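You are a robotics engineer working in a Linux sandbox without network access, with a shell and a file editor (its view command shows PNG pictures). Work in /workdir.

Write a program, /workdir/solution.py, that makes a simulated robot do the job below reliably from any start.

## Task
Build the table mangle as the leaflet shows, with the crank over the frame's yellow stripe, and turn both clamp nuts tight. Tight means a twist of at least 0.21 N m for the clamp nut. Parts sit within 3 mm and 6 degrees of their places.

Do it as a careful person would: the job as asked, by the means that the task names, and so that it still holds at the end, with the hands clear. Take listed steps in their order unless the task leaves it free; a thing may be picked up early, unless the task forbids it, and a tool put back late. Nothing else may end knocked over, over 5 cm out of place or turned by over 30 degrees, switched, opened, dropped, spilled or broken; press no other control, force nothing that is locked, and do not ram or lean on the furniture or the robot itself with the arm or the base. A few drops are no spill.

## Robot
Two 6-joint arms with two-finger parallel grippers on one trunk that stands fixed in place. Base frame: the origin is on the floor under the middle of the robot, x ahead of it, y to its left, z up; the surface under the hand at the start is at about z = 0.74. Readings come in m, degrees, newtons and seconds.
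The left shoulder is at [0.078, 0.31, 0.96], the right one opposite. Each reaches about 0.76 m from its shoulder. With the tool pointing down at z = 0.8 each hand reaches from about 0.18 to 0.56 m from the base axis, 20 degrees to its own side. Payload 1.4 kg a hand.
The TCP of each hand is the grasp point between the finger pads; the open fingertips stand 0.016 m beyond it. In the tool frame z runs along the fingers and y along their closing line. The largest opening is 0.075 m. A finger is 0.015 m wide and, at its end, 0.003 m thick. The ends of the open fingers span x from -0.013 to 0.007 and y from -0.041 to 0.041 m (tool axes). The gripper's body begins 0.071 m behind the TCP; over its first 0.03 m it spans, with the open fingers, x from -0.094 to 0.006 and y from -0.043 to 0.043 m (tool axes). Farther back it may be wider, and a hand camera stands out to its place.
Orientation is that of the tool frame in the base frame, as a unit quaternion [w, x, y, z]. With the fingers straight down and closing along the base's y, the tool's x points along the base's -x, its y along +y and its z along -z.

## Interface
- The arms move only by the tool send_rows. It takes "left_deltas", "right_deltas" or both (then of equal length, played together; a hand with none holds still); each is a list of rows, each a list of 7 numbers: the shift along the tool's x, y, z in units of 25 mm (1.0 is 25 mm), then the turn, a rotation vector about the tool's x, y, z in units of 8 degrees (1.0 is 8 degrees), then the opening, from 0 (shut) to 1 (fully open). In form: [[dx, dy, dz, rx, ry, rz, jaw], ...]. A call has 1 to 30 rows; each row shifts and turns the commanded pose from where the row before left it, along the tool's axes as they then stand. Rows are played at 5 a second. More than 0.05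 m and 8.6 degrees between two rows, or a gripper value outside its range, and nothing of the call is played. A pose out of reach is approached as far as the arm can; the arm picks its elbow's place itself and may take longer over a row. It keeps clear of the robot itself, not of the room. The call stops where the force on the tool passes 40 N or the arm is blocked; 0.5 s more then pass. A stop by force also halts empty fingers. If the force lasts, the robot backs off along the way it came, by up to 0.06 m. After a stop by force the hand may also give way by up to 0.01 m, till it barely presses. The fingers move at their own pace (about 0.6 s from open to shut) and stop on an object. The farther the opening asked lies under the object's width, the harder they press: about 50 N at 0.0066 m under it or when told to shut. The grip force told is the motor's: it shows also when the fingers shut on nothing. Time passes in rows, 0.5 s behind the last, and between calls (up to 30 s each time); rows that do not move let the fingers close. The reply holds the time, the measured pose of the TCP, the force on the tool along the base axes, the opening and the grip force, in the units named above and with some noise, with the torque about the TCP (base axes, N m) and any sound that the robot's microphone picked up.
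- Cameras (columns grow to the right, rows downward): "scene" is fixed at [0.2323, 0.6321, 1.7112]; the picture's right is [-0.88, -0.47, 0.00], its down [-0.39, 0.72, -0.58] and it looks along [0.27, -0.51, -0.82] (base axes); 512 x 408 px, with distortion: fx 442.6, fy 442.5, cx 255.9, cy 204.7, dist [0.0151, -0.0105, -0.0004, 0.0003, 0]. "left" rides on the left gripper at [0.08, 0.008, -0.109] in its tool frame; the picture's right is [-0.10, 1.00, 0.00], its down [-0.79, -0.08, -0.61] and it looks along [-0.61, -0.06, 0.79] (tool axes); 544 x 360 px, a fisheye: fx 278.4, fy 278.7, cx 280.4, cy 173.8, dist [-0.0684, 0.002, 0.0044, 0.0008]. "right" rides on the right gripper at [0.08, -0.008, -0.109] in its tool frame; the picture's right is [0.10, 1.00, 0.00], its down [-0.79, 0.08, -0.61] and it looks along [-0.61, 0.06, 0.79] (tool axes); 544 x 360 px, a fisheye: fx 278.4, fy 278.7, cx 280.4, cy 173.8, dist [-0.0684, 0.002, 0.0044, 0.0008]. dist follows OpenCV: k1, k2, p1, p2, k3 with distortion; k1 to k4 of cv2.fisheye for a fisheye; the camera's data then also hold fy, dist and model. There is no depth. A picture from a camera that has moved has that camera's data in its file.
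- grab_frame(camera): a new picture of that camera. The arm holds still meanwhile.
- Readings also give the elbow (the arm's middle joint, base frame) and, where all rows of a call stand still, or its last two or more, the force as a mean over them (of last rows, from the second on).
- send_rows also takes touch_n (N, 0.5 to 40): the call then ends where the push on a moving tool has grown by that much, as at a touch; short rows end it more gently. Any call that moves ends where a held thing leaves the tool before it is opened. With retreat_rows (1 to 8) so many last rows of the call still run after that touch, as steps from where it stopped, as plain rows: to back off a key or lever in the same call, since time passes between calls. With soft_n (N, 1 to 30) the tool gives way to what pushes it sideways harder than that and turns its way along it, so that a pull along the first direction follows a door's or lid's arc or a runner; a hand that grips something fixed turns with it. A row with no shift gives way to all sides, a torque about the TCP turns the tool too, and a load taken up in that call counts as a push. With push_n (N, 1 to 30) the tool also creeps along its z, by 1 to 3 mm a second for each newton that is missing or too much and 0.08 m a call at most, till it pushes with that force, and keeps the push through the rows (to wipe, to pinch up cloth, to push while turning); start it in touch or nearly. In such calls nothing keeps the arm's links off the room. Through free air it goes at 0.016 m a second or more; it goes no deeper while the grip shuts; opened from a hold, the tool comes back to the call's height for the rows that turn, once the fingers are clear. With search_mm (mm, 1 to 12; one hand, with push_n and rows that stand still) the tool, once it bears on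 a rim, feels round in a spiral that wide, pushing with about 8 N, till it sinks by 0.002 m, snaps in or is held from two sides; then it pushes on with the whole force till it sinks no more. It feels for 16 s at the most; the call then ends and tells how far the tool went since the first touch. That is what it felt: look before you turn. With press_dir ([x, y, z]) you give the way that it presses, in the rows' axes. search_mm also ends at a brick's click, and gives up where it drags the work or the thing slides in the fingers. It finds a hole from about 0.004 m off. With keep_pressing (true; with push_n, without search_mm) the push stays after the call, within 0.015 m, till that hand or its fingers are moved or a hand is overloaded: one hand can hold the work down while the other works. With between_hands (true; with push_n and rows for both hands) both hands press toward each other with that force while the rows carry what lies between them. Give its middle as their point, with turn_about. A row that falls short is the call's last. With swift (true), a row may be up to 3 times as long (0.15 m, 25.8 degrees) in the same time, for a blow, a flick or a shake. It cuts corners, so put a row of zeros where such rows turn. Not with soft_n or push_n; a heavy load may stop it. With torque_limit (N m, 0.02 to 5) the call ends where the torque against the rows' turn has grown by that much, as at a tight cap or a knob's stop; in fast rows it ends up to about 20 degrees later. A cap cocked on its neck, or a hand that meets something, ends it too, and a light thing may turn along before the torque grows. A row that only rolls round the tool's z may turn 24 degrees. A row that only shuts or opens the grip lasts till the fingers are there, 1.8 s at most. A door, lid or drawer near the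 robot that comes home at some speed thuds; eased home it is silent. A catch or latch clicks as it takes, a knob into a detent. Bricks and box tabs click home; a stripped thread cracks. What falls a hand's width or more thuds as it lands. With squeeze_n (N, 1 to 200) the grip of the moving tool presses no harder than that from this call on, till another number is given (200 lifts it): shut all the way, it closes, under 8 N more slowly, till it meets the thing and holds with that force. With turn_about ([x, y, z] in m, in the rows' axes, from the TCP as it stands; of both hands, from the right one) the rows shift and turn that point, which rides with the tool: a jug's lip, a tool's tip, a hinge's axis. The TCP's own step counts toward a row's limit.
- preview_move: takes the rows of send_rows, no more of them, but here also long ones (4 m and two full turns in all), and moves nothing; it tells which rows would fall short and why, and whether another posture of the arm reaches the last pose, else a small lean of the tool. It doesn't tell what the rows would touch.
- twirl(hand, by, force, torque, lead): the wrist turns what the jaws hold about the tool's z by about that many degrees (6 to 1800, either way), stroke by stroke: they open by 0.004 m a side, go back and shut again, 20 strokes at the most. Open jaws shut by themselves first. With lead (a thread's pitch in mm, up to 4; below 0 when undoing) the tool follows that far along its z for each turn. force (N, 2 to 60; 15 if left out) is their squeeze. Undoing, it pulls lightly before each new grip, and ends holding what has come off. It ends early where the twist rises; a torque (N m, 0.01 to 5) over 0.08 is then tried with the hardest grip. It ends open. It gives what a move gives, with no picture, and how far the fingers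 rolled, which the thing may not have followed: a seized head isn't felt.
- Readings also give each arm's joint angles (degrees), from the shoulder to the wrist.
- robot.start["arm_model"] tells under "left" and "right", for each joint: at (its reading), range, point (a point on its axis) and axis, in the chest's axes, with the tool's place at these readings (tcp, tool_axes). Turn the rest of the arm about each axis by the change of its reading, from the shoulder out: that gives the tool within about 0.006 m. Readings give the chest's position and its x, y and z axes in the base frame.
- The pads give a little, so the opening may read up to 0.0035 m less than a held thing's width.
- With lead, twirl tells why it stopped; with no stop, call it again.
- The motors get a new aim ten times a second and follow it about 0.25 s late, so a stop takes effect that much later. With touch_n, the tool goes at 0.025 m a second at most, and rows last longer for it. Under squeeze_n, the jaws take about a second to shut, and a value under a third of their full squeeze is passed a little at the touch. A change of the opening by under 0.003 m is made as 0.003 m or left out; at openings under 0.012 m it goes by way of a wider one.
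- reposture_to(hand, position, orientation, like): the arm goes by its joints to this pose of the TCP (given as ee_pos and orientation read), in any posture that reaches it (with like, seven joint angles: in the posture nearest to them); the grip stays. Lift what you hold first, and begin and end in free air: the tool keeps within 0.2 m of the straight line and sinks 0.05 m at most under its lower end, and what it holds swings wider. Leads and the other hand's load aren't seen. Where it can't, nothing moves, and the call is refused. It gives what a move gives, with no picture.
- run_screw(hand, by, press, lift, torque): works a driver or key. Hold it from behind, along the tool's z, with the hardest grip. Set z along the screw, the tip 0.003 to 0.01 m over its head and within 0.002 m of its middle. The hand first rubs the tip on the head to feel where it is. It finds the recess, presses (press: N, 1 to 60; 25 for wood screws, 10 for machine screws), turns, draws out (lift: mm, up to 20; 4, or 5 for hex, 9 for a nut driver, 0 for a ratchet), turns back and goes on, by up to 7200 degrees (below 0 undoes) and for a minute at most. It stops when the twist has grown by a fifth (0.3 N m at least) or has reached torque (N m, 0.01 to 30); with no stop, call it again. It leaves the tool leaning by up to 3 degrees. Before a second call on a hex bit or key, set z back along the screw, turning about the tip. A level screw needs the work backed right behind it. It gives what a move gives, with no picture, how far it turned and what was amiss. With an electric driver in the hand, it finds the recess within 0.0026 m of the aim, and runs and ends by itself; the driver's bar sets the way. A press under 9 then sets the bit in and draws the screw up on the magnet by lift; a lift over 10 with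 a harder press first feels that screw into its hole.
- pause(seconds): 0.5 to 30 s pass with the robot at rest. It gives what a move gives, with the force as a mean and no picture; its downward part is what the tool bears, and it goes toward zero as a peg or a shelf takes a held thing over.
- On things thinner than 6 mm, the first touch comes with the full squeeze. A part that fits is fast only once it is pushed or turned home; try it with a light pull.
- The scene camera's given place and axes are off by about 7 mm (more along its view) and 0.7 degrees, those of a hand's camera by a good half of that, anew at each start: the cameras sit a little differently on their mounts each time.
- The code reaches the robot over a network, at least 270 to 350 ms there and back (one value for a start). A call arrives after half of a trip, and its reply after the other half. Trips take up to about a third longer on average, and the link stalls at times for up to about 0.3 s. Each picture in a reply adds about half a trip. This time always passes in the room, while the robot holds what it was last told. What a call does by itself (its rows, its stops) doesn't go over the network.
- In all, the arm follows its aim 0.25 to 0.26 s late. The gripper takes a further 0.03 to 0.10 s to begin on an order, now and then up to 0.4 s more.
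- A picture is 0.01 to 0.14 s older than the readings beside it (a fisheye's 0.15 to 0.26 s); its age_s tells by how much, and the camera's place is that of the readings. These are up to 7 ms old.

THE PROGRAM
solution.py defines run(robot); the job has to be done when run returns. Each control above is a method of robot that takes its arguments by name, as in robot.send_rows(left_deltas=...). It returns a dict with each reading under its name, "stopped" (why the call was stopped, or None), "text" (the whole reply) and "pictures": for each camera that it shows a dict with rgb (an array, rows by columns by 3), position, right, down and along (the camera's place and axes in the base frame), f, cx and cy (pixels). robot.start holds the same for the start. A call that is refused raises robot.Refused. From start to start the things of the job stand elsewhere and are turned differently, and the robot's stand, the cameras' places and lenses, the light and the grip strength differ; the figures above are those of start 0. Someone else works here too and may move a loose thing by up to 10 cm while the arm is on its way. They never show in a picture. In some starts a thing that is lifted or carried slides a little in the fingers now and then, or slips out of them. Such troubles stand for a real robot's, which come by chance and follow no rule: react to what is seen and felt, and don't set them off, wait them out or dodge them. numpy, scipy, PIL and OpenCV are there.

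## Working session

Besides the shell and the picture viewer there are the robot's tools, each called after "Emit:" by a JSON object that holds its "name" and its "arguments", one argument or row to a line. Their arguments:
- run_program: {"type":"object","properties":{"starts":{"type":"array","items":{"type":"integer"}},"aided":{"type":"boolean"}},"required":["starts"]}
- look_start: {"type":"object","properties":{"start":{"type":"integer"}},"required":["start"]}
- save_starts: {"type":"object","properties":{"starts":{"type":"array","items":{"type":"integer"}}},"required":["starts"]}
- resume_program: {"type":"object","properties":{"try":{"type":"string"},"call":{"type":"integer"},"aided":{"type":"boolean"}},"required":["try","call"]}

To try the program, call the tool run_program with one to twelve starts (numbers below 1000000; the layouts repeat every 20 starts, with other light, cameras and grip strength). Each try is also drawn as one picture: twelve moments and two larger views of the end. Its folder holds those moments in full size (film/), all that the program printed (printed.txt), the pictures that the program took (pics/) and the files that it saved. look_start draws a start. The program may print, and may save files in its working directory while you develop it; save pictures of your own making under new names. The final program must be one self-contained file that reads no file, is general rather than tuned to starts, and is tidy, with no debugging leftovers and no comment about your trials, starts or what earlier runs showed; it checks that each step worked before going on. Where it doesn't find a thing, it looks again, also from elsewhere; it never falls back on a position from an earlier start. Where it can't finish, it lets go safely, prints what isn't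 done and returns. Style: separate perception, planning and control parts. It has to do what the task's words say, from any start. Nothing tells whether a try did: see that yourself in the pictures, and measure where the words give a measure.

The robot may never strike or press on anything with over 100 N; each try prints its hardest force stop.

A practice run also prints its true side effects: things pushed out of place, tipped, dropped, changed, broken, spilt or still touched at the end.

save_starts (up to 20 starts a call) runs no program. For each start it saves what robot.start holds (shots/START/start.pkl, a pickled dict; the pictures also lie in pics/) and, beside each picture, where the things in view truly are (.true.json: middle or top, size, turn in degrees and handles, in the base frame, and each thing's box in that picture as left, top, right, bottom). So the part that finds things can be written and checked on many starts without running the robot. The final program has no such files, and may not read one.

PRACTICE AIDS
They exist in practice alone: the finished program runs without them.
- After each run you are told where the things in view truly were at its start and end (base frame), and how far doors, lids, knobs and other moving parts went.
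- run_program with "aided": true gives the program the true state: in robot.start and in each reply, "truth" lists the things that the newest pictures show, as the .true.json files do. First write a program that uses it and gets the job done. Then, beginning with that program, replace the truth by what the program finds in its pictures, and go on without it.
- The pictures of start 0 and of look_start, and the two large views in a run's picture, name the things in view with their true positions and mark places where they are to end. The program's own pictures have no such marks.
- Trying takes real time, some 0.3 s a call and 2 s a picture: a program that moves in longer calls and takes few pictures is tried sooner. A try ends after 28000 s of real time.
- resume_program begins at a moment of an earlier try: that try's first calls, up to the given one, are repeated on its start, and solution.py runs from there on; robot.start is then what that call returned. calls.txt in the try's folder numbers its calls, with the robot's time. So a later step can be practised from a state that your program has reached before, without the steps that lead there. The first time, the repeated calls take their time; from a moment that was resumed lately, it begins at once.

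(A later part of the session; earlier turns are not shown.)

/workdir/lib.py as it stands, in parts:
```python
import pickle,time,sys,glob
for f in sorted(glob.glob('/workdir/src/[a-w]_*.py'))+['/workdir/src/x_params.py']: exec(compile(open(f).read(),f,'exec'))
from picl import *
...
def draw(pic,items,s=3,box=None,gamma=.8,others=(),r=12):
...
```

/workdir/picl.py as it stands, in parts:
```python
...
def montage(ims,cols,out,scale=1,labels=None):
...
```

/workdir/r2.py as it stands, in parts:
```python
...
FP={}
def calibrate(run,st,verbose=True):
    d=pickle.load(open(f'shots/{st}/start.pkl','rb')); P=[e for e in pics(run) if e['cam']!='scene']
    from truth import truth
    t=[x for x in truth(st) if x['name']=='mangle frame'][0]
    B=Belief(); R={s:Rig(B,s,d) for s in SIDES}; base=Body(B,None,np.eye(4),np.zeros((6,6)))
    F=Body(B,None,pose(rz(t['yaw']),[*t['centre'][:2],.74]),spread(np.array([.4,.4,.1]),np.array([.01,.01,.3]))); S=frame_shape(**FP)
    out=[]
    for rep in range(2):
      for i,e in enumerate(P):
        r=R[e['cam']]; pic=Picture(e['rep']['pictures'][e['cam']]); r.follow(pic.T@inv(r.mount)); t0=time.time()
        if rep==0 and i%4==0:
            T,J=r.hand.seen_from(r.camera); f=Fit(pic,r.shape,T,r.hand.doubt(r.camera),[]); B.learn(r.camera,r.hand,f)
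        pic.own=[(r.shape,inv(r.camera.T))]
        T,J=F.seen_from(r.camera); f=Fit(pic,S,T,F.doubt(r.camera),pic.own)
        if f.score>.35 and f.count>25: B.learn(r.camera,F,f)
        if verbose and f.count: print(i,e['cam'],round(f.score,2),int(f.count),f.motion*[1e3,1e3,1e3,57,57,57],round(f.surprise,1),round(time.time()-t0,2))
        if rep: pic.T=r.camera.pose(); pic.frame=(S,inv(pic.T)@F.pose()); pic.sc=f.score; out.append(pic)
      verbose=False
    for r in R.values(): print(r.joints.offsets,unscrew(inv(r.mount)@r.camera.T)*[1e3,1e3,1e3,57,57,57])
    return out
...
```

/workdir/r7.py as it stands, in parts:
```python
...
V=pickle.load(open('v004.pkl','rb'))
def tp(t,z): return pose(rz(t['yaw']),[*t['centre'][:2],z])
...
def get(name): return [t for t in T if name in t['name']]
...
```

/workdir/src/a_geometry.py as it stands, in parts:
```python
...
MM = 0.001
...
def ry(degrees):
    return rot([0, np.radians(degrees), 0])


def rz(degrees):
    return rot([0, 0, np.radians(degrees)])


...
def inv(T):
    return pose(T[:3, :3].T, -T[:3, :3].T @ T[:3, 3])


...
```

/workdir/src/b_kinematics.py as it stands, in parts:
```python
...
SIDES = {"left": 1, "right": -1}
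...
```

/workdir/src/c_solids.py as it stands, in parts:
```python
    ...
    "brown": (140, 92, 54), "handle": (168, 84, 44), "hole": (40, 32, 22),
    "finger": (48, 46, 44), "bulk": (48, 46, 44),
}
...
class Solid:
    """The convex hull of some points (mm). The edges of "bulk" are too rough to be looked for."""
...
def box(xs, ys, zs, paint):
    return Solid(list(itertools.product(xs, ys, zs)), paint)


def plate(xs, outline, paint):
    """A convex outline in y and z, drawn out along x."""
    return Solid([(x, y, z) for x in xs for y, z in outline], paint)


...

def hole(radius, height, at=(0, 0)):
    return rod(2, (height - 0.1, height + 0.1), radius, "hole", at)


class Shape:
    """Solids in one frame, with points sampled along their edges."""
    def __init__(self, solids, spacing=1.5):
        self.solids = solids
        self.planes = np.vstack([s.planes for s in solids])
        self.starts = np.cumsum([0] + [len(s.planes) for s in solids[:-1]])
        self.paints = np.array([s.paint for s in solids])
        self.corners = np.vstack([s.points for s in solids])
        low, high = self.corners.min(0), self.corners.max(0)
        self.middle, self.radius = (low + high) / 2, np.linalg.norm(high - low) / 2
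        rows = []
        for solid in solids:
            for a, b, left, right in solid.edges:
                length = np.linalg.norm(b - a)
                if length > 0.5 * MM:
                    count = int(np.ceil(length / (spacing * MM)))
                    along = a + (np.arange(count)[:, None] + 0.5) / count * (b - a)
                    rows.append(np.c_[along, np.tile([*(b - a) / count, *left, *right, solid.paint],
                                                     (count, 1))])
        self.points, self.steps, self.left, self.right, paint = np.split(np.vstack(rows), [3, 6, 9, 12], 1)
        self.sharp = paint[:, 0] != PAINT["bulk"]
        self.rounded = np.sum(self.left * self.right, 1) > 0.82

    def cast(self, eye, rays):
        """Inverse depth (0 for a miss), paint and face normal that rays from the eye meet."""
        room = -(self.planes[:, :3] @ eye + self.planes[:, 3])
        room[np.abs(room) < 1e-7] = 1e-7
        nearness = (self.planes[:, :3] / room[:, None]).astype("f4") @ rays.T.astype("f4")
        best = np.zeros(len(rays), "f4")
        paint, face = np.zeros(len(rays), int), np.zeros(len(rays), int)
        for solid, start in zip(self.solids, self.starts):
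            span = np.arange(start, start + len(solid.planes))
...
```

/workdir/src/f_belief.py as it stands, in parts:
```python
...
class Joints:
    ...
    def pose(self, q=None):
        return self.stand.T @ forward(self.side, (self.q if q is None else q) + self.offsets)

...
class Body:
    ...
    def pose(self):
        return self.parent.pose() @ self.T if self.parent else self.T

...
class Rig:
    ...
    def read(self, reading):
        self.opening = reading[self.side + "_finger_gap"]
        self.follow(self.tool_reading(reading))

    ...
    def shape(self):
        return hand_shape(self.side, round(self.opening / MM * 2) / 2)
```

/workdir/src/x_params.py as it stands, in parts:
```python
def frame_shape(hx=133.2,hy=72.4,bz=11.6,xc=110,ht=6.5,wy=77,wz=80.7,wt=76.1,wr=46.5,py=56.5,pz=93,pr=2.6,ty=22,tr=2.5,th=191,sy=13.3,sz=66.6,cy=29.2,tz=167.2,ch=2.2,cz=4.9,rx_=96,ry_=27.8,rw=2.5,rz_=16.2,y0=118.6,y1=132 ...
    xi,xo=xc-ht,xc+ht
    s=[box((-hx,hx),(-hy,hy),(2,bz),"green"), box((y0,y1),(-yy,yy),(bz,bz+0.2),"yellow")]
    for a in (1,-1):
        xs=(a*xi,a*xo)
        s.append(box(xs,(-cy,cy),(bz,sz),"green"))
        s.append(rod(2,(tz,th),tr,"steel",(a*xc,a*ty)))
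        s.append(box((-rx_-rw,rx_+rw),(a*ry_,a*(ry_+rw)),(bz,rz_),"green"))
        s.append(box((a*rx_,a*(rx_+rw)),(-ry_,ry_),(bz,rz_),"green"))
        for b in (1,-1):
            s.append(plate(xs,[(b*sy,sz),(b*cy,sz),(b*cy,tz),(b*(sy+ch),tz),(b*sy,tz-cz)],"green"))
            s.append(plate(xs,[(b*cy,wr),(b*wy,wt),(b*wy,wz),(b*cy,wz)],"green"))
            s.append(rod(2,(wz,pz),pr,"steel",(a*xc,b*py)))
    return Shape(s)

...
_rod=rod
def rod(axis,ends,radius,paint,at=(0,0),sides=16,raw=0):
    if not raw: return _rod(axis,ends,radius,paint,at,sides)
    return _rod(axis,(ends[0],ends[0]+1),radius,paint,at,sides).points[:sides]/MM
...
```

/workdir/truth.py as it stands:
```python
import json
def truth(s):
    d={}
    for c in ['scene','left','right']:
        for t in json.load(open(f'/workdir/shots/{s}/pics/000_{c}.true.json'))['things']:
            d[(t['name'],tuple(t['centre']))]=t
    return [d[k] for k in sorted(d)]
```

View /workdir/v/a.png

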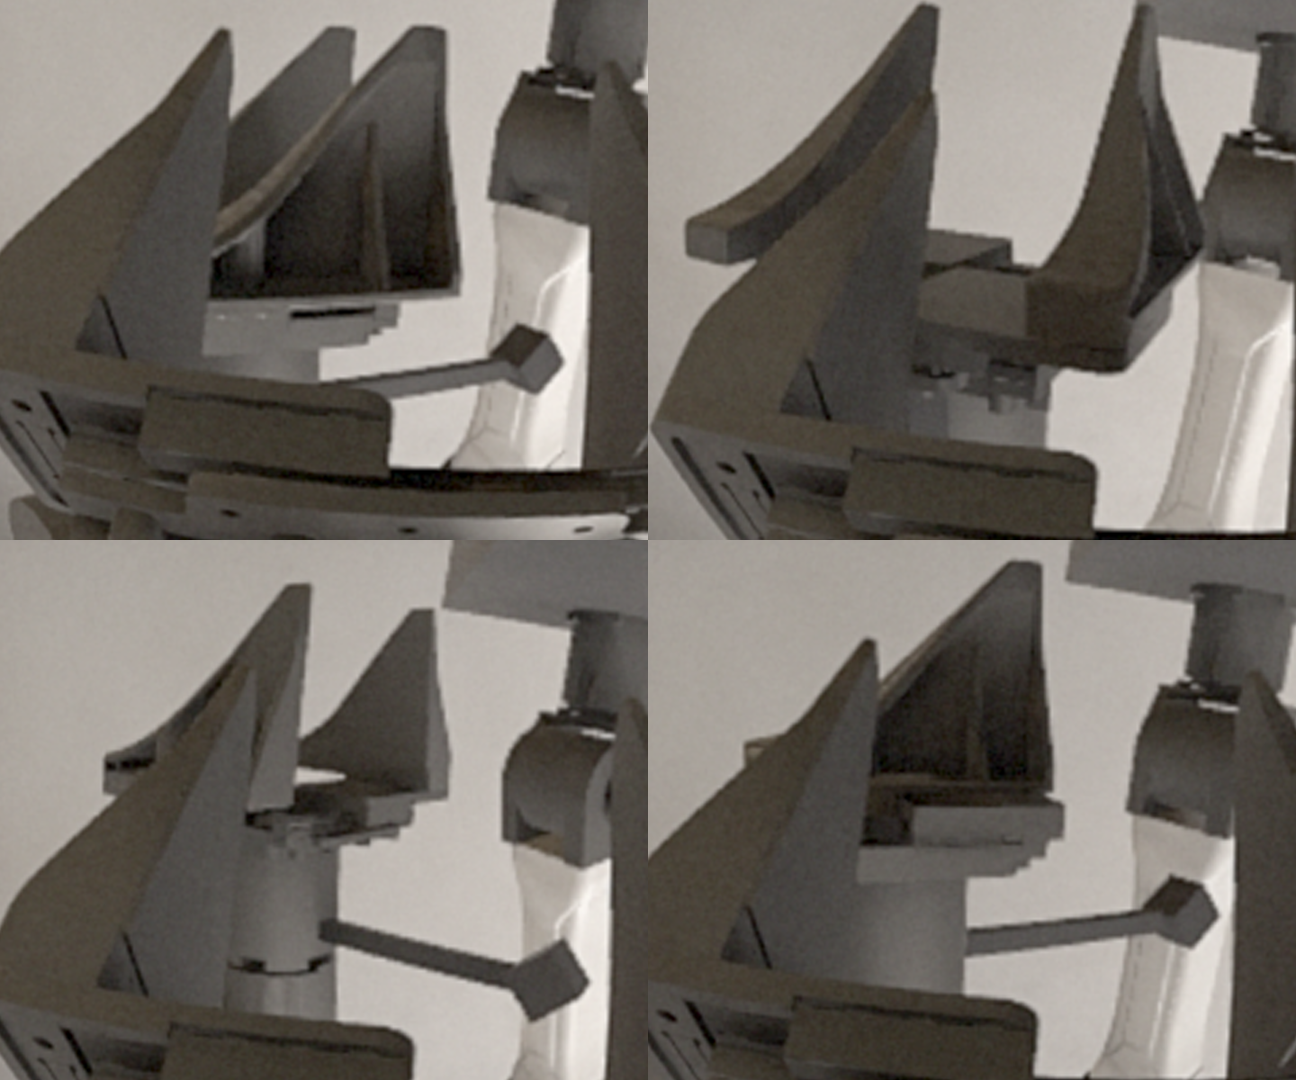

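```bash
cd /workdir; python - <<'E'
s=open('src/c_solids.py').read()
s=s.replace('''    "finger": (48, 46, 44), "bulk": (48, 46, 44),''','''    "tin": (170, 152, 112), "finger": (48, 46, 44), "bulk": (48, 46, 44),''')
a=s.index("def rod("); b=s.index("def hole(")
s=s[:a]+'''def rod(axis, ends, radii, paint, at=(0, 0), sides=16):
    """A round body along the axis (0, 1 or 2), whose other two coordinates are `at`."""
    turns = np.arange(sides) * 2 * np.pi / sides
    ring = (1 + (np.pi / sides) ** 2 / 6) * np.c_[np.cos(turns), np.sin(turns)]
    return Solid([np.insert(p, axis, end) for end, radius in zip(ends, np.ones(len(ends)) * radii)
                  for p in radius * ring + at], paint)


'''+s[b:]
s=s.replace('''        low, high = self.corners.min(0), self.corners.max(0)
        self.middle, self.radius = (low + high) / 2, np.linalg.norm(high - low) / 2
''','''        self.low, self.high = self.corners.min(0), self.corners.max(0)
        self.middle, self.radius = (self.low + self.high) / 2, np.linalg.norm(self.high - self.low) / 2
''')
s=s.replace('''        self.rounded = np.sum(self.left * self.right, 1) > 0.82
''','''        self.rounded = np.sum(self.left * self.right, 1) > 0.82
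        probes = np.vstack([self.corners, self.points])
        self.probes = probes[np.unique(np.round(probes / (4 * MM)), axis=0, return_index=True)[1]]

    def distance(self, points, most):
        """A lower bound of the distance to the nearest of the points, up to `most`."""
        near = points[np.all((points > self.low - most) & (points < self.high + most), 1)]
        beyond = self.planes[:, :3] @ near.T + self.planes[:, 3:]
        return np.maximum.reduceat(beyond, self.starts).min(initial=most)
''')
open('src/c_solids.py','w').write(s)
E
cat > src/d_shapes.py <<'E'
BOTH = (1, -1)
QUARTERS = tuple(itertools.product(BOTH, BOTH))


@functools.lru_cache(64)
def hand_shape(side, opening):
    """The gripper with its camera, in the tool's frame, at an opening in millimetres."""
    cuts = [(14.3, (5.7, -5.8), (0.3, 3.2)), (-7.4, (3.3, -22), (0.2, 8.5)),
            (-50, (6.2, -68), (4.6, 22.9)), (-70, (6.2, -94), (4.6, 25))]
    half, mirror, solids = opening / 2, SIDES[side], []
    for sign in BOTH:
        rings = [[(x, sign * (half + y), z) for x in xs for y in ys] for z, xs, ys in cuts]
        solids += [Solid(a + b, paint) for a, b, paint in zip(rings, rings[1:], ("finger", "finger", "bulk"))]
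    camera = np.array(list(itertools.product((-11, 11), (-11, 11), (-20, 4)))) @ ry(-37.5).T
    solids += [box((-20, 6.2), (mirror * (half - 34.8), mirror * (half + 5)), (-72, -65.1), "finger"),
               box((-90, 0), (-47, 47), (-98, -71), "bulk"),
               rod(2, (-200, -98), 33, "bulk", (-44, 0), sides=8)]
    return Shape(solids), Shape([Solid(camera + (80, 8 * mirror, -109), "bulk")])


UPPER_ARM_SHAPE = Shape([box((-20, 60), (-40, 40), (0, 300), "bulk")], spacing=8)
FOREARM_SHAPE = Shape([box((-20, 300), (-38, 38), (240, 360), "bulk")], spacing=8)
TRUNK_SHAPE = Shape([box((-100, 115), (-350, 350), (600, 1010), "bulk")], spacing=8)


def frame_shape():
    """The origin is on the table under the middle of the frame, and x points to the stripe."""
    solids = [box((-133.2, 133.2), (-72.4, 72.4), (2, 11.6), "green"),
              box((118.6, 132.9), (-68.6, 68.6), (11.6, 11.8), "yellow")]
    for end in BOTH:
        cheek = (end * 103.5, end * 116.5)
        solids += [box(cheek, (-29.2, 29.2), (11.6, 66.6), "green"),
                   rod(2, (167.2, 191), 2.5, "steel", (end * 110, end * 22), sides=12),
                   box((-98.5, 98.5), (end * 27.8, end * 30.3), (11.6, 16.2), "green"),
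                   box((end * 96, end * 98.5), (-27.8, 27.8), (11.6, 16.2), "green")]
        for side in BOTH:
            post = [(13.3, 66.6), (29.2, 66.6), (29.2, 167.2), (15.5, 167.2), (13.3, 162.3)]
            wing = [(29.2, 46.5), (77, 76.1), (77, 80.7), (29.2, 80.7)]
            solids += [plate(cheek, [(side * y, z) for y, z in outline], "green") for outline in (post, wing)]
            solids.append(rod(2, (80.7, 92.5), 2.5, "steel", (end * 110, side * 56.5), sides=12))
    return Shape(solids)


def roller_shape(paint, *extras):
    solids = [rod(0, (-93.6, 93.6), 20.1, paint, sides=24), *extras]
    for end in BOTH:
        solids += [rod(0, (end * 93.6, end * 102.2), (14.5, 12.6), "steel"),
                   rod(0, (end * 102.2, end * 119.8), 11.7, "brass")]
    return Shape(solids)


def block_shape():
    """The flanges lie on either side in y."""
    body = [(x * end, y, z) for end in BOTH for y in (-7.8, 7.8) for x, z in ((11.7, 0), (12.5, 1.8), (12.5, 17))]
    solids = [Solid(body, "white"), rod(2, (17, 25.3, 27), (3.3, 3.3, 2), "white", sides=12)]
    flange = [(13.1, 3.6), (13.1, 17), (7.8, 17), (7.8, 7), (9.6, 3.6)]
    return Shape(solids + [plate((-17.2, 17.2), [(side * y, z) for y, z in flange], "white") for side in BOTH])


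class Kind:
    """A sort of thing and how it is handled. The fingers close along its y.

    spin: the axis about which its turn doesn't matter; reversible: it may go in end for end;
    seats: where it belongs in the frame (mm); entry: the height from which it is lowered there;
    ends: how far from its middle it has to fit; width, tip: its width between the fingers and the
    height of their tips; tilts, slides: the tool's tilts and shifts along x, the best first.
    """

    def __init__(self, name, shape, spin=None, reversible=True, seats=(), seat_turn=0, entry=0, ends=0,
                 width=0, tip=0, tilts=(15, 0, 30, 45), slides=(0,), squeeze=30, weight=0.0, level=0.0):
        self.name, self.shape, self.spin, self.reversible = name, shape, spin, reversible
        self.seats = [pose(rz(seat_turn), np.array(seat) * MM) for seat in seats]
        self.entry, self.ends, self.width, self.tip = entry * MM, ends * MM, width * MM, tip * MM
        self.tilts, self.slides, self.squeeze, self.weight = tilts, slides, squeeze, weight
        self.level = level * MM
        self.small = shape.radius < 0.04


FRAME = Kind("frame", frame_shape(), reversible=False)
PAN = Kind("drip pan",
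           Shape([Solid([(a * x, b * y, z) for a, b in QUARTERS for x, y, z in ((92, 24.3, 0), (94.2, 26.5, 20))], "tin"),
                  box((-92.2, 92.2), (-24.5, 24.5), (19.9, 20.1), "zinc")]),
           seats=[(0, 0, 11.6)], entry=20, ends=94, width=52, tip=8,
           tilts=(0, 8, 15, 30, 45), slides=(-5, -12, -20, -30), squeeze=20, weight=1.0)
CRANK_ROLLER = Kind("crank roller",
                    roller_shape("cream", rod(0, (119.8, 132.7), 4.3, "steel", sides=12),
                                 box((132.7, 139), (-7, 7), (-55, 5), "steel"),
                                 rod(0, (139, 182.5), 8.8, "handle", (0, -50.4), sides=12)),
                    spin=0, reversible=False, seats=[(0, 0, 78.6)], entry=179, ends=110, width=40, tip=-12,
                    tilts=(15, 30, 0, 45), slides=(0,), squeeze=50, weight=3.0, level=20)
PRESSURE_ROLLER = Kind("pressure roller", roller_shape("grey"), spin=0, seats=[(0, 0, 118.6)], entry=179,
                       ends=110, width=40, tip=-12, tilts=(15, 30, 0, 45), squeeze=50, weight=3.0, level=20)
BLOCK = Kind("bearing block", block_shape(), seats=[(110, 0, 130.6), (-110, 0, 130.6)], seat_turn=90,
             entry=167.2, ends=15, width=26, tip=9)
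SPRING = Kind("rubber spring", Shape([rod(2, (0, 17), 9, "red"), hole(4.5, 17)]), spin=2,
              seats=[(110, 0, 147.6), (-110, 0, 147.6)], entry=167.2, width=18, tip=6, squeeze=8)
BOARD = Kind("feed board",
             Shape([box((-122, 122), (-22, 22), (0, 8.6), "pine"), *(hole(3.2, 8.6, (end * 110, 0)) for end in BOTH)]),
             seats=[(0, 56.5, 80.7), (0, -56.5, 80.7)], entry=93, ends=110, width=44, tip=2,
             tilts=(20, 10, 30, 0, 45), squeeze=45, weight=0.5)
BAR = Kind("top bar",
           Shape([box((-125, 125), (-30, 30), (0, 7), "green"), box((-60, 60), (-6.8, 6.8), (7, 27.5), "green"),
                  *(hole(3.1, 7, (end * 110, end * 22)) for end in BOTH)]),
           seats=[(0, 0, 167.2)], entry=192, ends=110, width=14, tip=11,
           tilts=(30, 20, 10, 0, 45), squeeze=50, weight=2.0)
NUT = Kind("clamp nut",
           Shape([rod(2, (0, 15), 14.2, "black", sides=24), rod(2, (14.9, 15.1), 4.8, "brass"), hole(2.9, 15.1)]),
           spin=2, seats=[(110, 22, 174.2), (-110, -22, 174.2)], entry=192, width=28.5, tip=3.5)
ROLLER_REST = Kind("roller rest",
                   Shape([box((-82, 82), (-63, 63), (0, 6), "brown"),
                          *(box((a * 60, a * 76), (b * y, b * (y + 6)), (6, 28), "brown")
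                            for a, b in QUARTERS for y in (8, 56))]))
RACK = Kind("ribbed board",
            Shape([box((-90, 90), (-115, 115), (0, 6), "brown"),
                   *(box((end * 66, end * 74), (-115, 115), (6, 14), "brown") for end in BOTH)]))
STEPS = (PAN, CRANK_ROLLER, PRESSURE_ROLLER, BLOCK, SPRING, BOARD, BAR, NUT)


E
python - <<'E'
import re
s=open('/workdir/src/f_belief.py').read()
s=s.replace("return hand_shape(self.side, round(self.opening / MM * 2) / 2)","return hand_shape(self.side, round(self.opening / MM * 2) / 2)[0]")
open('/workdir/src/f_belief.py','w').write(s)
s=open('/workdir/src/x_params.py').read().replace("def frame_shape(","def frame_p(")
open('/workdir/src/x_params.py','w').write(s)
s=open('/workdir/r2.py').read().replace("frame_shape(**FP)","FRAME.shape"); open('/workdir/r2.py','w').write(s)
E
cat > r14.py <<'E'
exec(open('r7.py').read())
t=get('ribbed')[0]; print(len(FRAME.shape.probes),len(hand_shape('left',50)[0].probes))
ims=[]
for i in (17,18,19,15):
    pic=V[i]; C=inv(pic.T); it=[(RACK.shape,C@tp(t,.74)@pose(rz(90)))]
    ims.append(draw(pic,it,2,(40,0,500,260),others=pic.own+[(BOARD.shape,C@tp(b,.754)) for b in get('feed')]+[(BAR.shape,C@tp(get('bar')[0],.754))]))
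montage(ims,2,'v/a.png',scale=.9)
E
python r14.py; python - <<'E'
from truth import truth
for s in range(20):
    T=truth(s); f=[t for t in T if 'frame' in t['name']][0]
    print(s,'F',f['centre'][:2],int(f['yaw']),' '.join(f"{t['name'].split()[-1][:4] if 'roller' not in t['name'] and 'ribbed' not in t['name'] else t['name'][:4]}({round(t['centre'][0]*100)},{round(t['centre'][1]*100)}"+(f",{int(t['yaw'])}" if t['size'][0]>.1 else '')+(f",t{t['tilt']}" if t['tilt'] and 'crank' not in t['name'] else '')+')' for t in T if t is not f and 'rest' not in t['name'] and 'ribbed' not in t['name']))
E
```

```text
2055 1030
0 F [0.555, 0.059] -93 bloc(34,25) bloc(36,4) nut(33,-16) nut(37,-10) cran(55,28,8) pan(62,49,22) boar(50,-31,12) boar(52,-38,12) bar(57,-19,5,t5) pres(50,36,8) spri(43,3) spri(49,-12)
1 F [0.637, 0.041] -75 bloc(42,-8) bloc(48,4) nut(43,15) nut(44,9) cran(57,27,3) pan(64,48,170) boar(52,-30,24) boar(55,-37,24) bar(48,-22,24) pres(53,36,3) spri(38,-1) spri(49,11)
2 F [0.602, -0.082] -95 bloc(38,-3) bloc(44,9) nut(42,-33) nut(46,-6) cran(61,18,0) pan(55,42,7) boar(56,-48,-14) boar(57,-40,-14) bar(53,-30,-11) pres(58,27,0) spri(39,7) spri(39,-19)
3 F [0.59, 0.053] -95 bloc(38,0) bloc(40,16) nut(45,17) nut(46,-10) cran(56,26,2) pan(62,43,-176) boar(50,-32,13) boar(52,-40,13) bar(56,-22,19,t6) pres(66,55,158) spri(45,-2) spri(67,-12)
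4 F [0.529, -0.039] -91 bloc(33,-14) bloc(40,-8) nut(29,-4) nut(31,-40) cran(51,18,-7) pan(38,36,-4) boar(51,-42,8) boar(52,-49,8) bar(50,-28,-166,t15) pres(41,46,-16) spri(28,-20) spri(33,-32)
5 F [0.516, -0.036] -87 bloc(31,8) bloc(37,-4) nut(31,-12) nut(32,-19) cran(48,18,3) pan(49,43,41) boar(57,-44,-2) boar(57,-37,-2) bar(48,-24,176,t6) pres(44,26,3) spri(29,18) spri(38,-11)
6 F [0.566, 0.066] -89 bloc(35,14) bloc(41,7) nut(41,0) nut(42,-17) cran(48,29,3) pan(57,48,-16) boar(56,-28,1) boar(56,-35,1) bar(60,-18,-175) pres(44,38,3) spri(33,-13) spri(39,-6)
7 F [0.59, -0.055] -94 bloc(29,9) bloc(37,-3) nut(29,-24) nut(40,-9) cran(48,15,-2) pan(46,43,-19) boar(48,-46,-1) boar(48,-39,-1) bar(52,-28,-9) pres(45,24,-2) spri(35,-22) spri(44,-5)
8 F [0.483, 0.002] 115 bloc(24,15) bloc(29,8) nut(23,-30) nut(32,-8) cran(46,22,1) pan(54,44,170) boar(38,-39,-16) boar(40,-32,-16) bar(49,-23,169) pres(42,31,1) spri(25,-20) spri(32,-3)
9 F [0.532, -0.087] -80 bloc(31,-27) bloc(35,-12) nut(32,-22) nut(33,4) cran(51,12,0) pan(54,38,-114) boar(44,-46,4) boar(44,-53,4) bar(51,-36,-171,t6) pres(48,21,0) spri(32,-6) spri(49,-28)
10 F [0.592, 0.01] -80 bloc(34,8) bloc(43,-13) nut(35,-4) nut(44,4) cran(47,23,0) pan(51,47,-69) boar(55,-35,11) boar(56,-42,11) bar(56,-22,2) pres(43,32,0) spri(36,-34) spri(39,-25)
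11 F [0.553, -0.055] -99 bloc(28,-1) bloc(35,5) nut(31,-10) nut(42,-6) cran(50,19,2) pan(51,45,-47) boar(53,-50,-3) boar(54,-42,-3) bar(54,-34,-3) pres(46,28,2) spri(36,-8) spri(38,0)
12 F [0.501, -0.086] -94 bloc(28,-13) bloc(38,-14) nut(37,-6) nut(57,-29) cran(47,12,0) pan(39,39,69) boar(48,-54,-15) boar(50,-47,-15) bar(52,-39,-15) pres(44,21,0) spri(33,-1) spri(37,-26)
13 F [0.558, 0.07] -89 bloc(34,-2) bloc(52,45) nut(43,18) nut(44,1) cran(48,28,2) pan(49,58,167) boar(54,-39,-1) boar(55,-31,-1) bar(62,-23,4) pres(44,37,2) spri(44,-12) spri(52,-12)
14 F [0.549, -0.046] -88 bloc(31,7) bloc(38,3) nut(31,-8) nut(42,-6) cran(43,17,1) pan(43,40,-19) boar(46,-38,15) boar(48,-45,15) bar(44,-29,15) pres(39,26,1) spri(36,-9) spri(40,-17)
15 F [0.51, 0.115] -175 bloc(31,21) bloc(35,-7) nut(32,1) nut(33,10) cran(48,36,2) pan(47,57,22) boar(48,-26,-22) boar(51,-19,-22) bar(59,-15,161) pres(45,45,2) spri(28,10) spri(57,26)
16 F [0.545, -0.04] -90 bloc(33,-12) bloc(38,-3) nut(39,9) nut(44,-56) cran(54,17,-1) pan(56,42,-9) boar(45,-37,10) boar(46,-44,10) bar(46,-25,170) pres(50,26,-1) spri(34,15) spri(43,-14)
17 F [0.627, -0.067] -92 bloc(47,-16) bloc(51,11) nut(44,-2) nut(45,-9) cran(58,21,8) pan(56,47,57) boar(55,-48,-23) boar(58,-41,-23) bar(59,-30,157) pres(54,29,8) spri(41,-30) spri(45,7)
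18 F [0.63, -0.041] -72 bloc(44,2) bloc(48,-7) nut(41,-21) nut(43,13) cran(62,18,0) pan(56,44,-3) boar(53,-40,10) boar(54,-47,10) bar(60,-30,-169,t6) pres(59,27,0) spri(48,-14) spri(56,-22)
19 F [0.567, -0.079] -92 bloc(33,8) bloc(36,-22) nut(36,-6) nut(42,-4) cran(53,13,2) pan(45,36,-143) boar(51,-44,23) boar(54,-51,23) bar(48,-36,23) pres(49,22,2) spri(44,-10) spri(68,-18)
```

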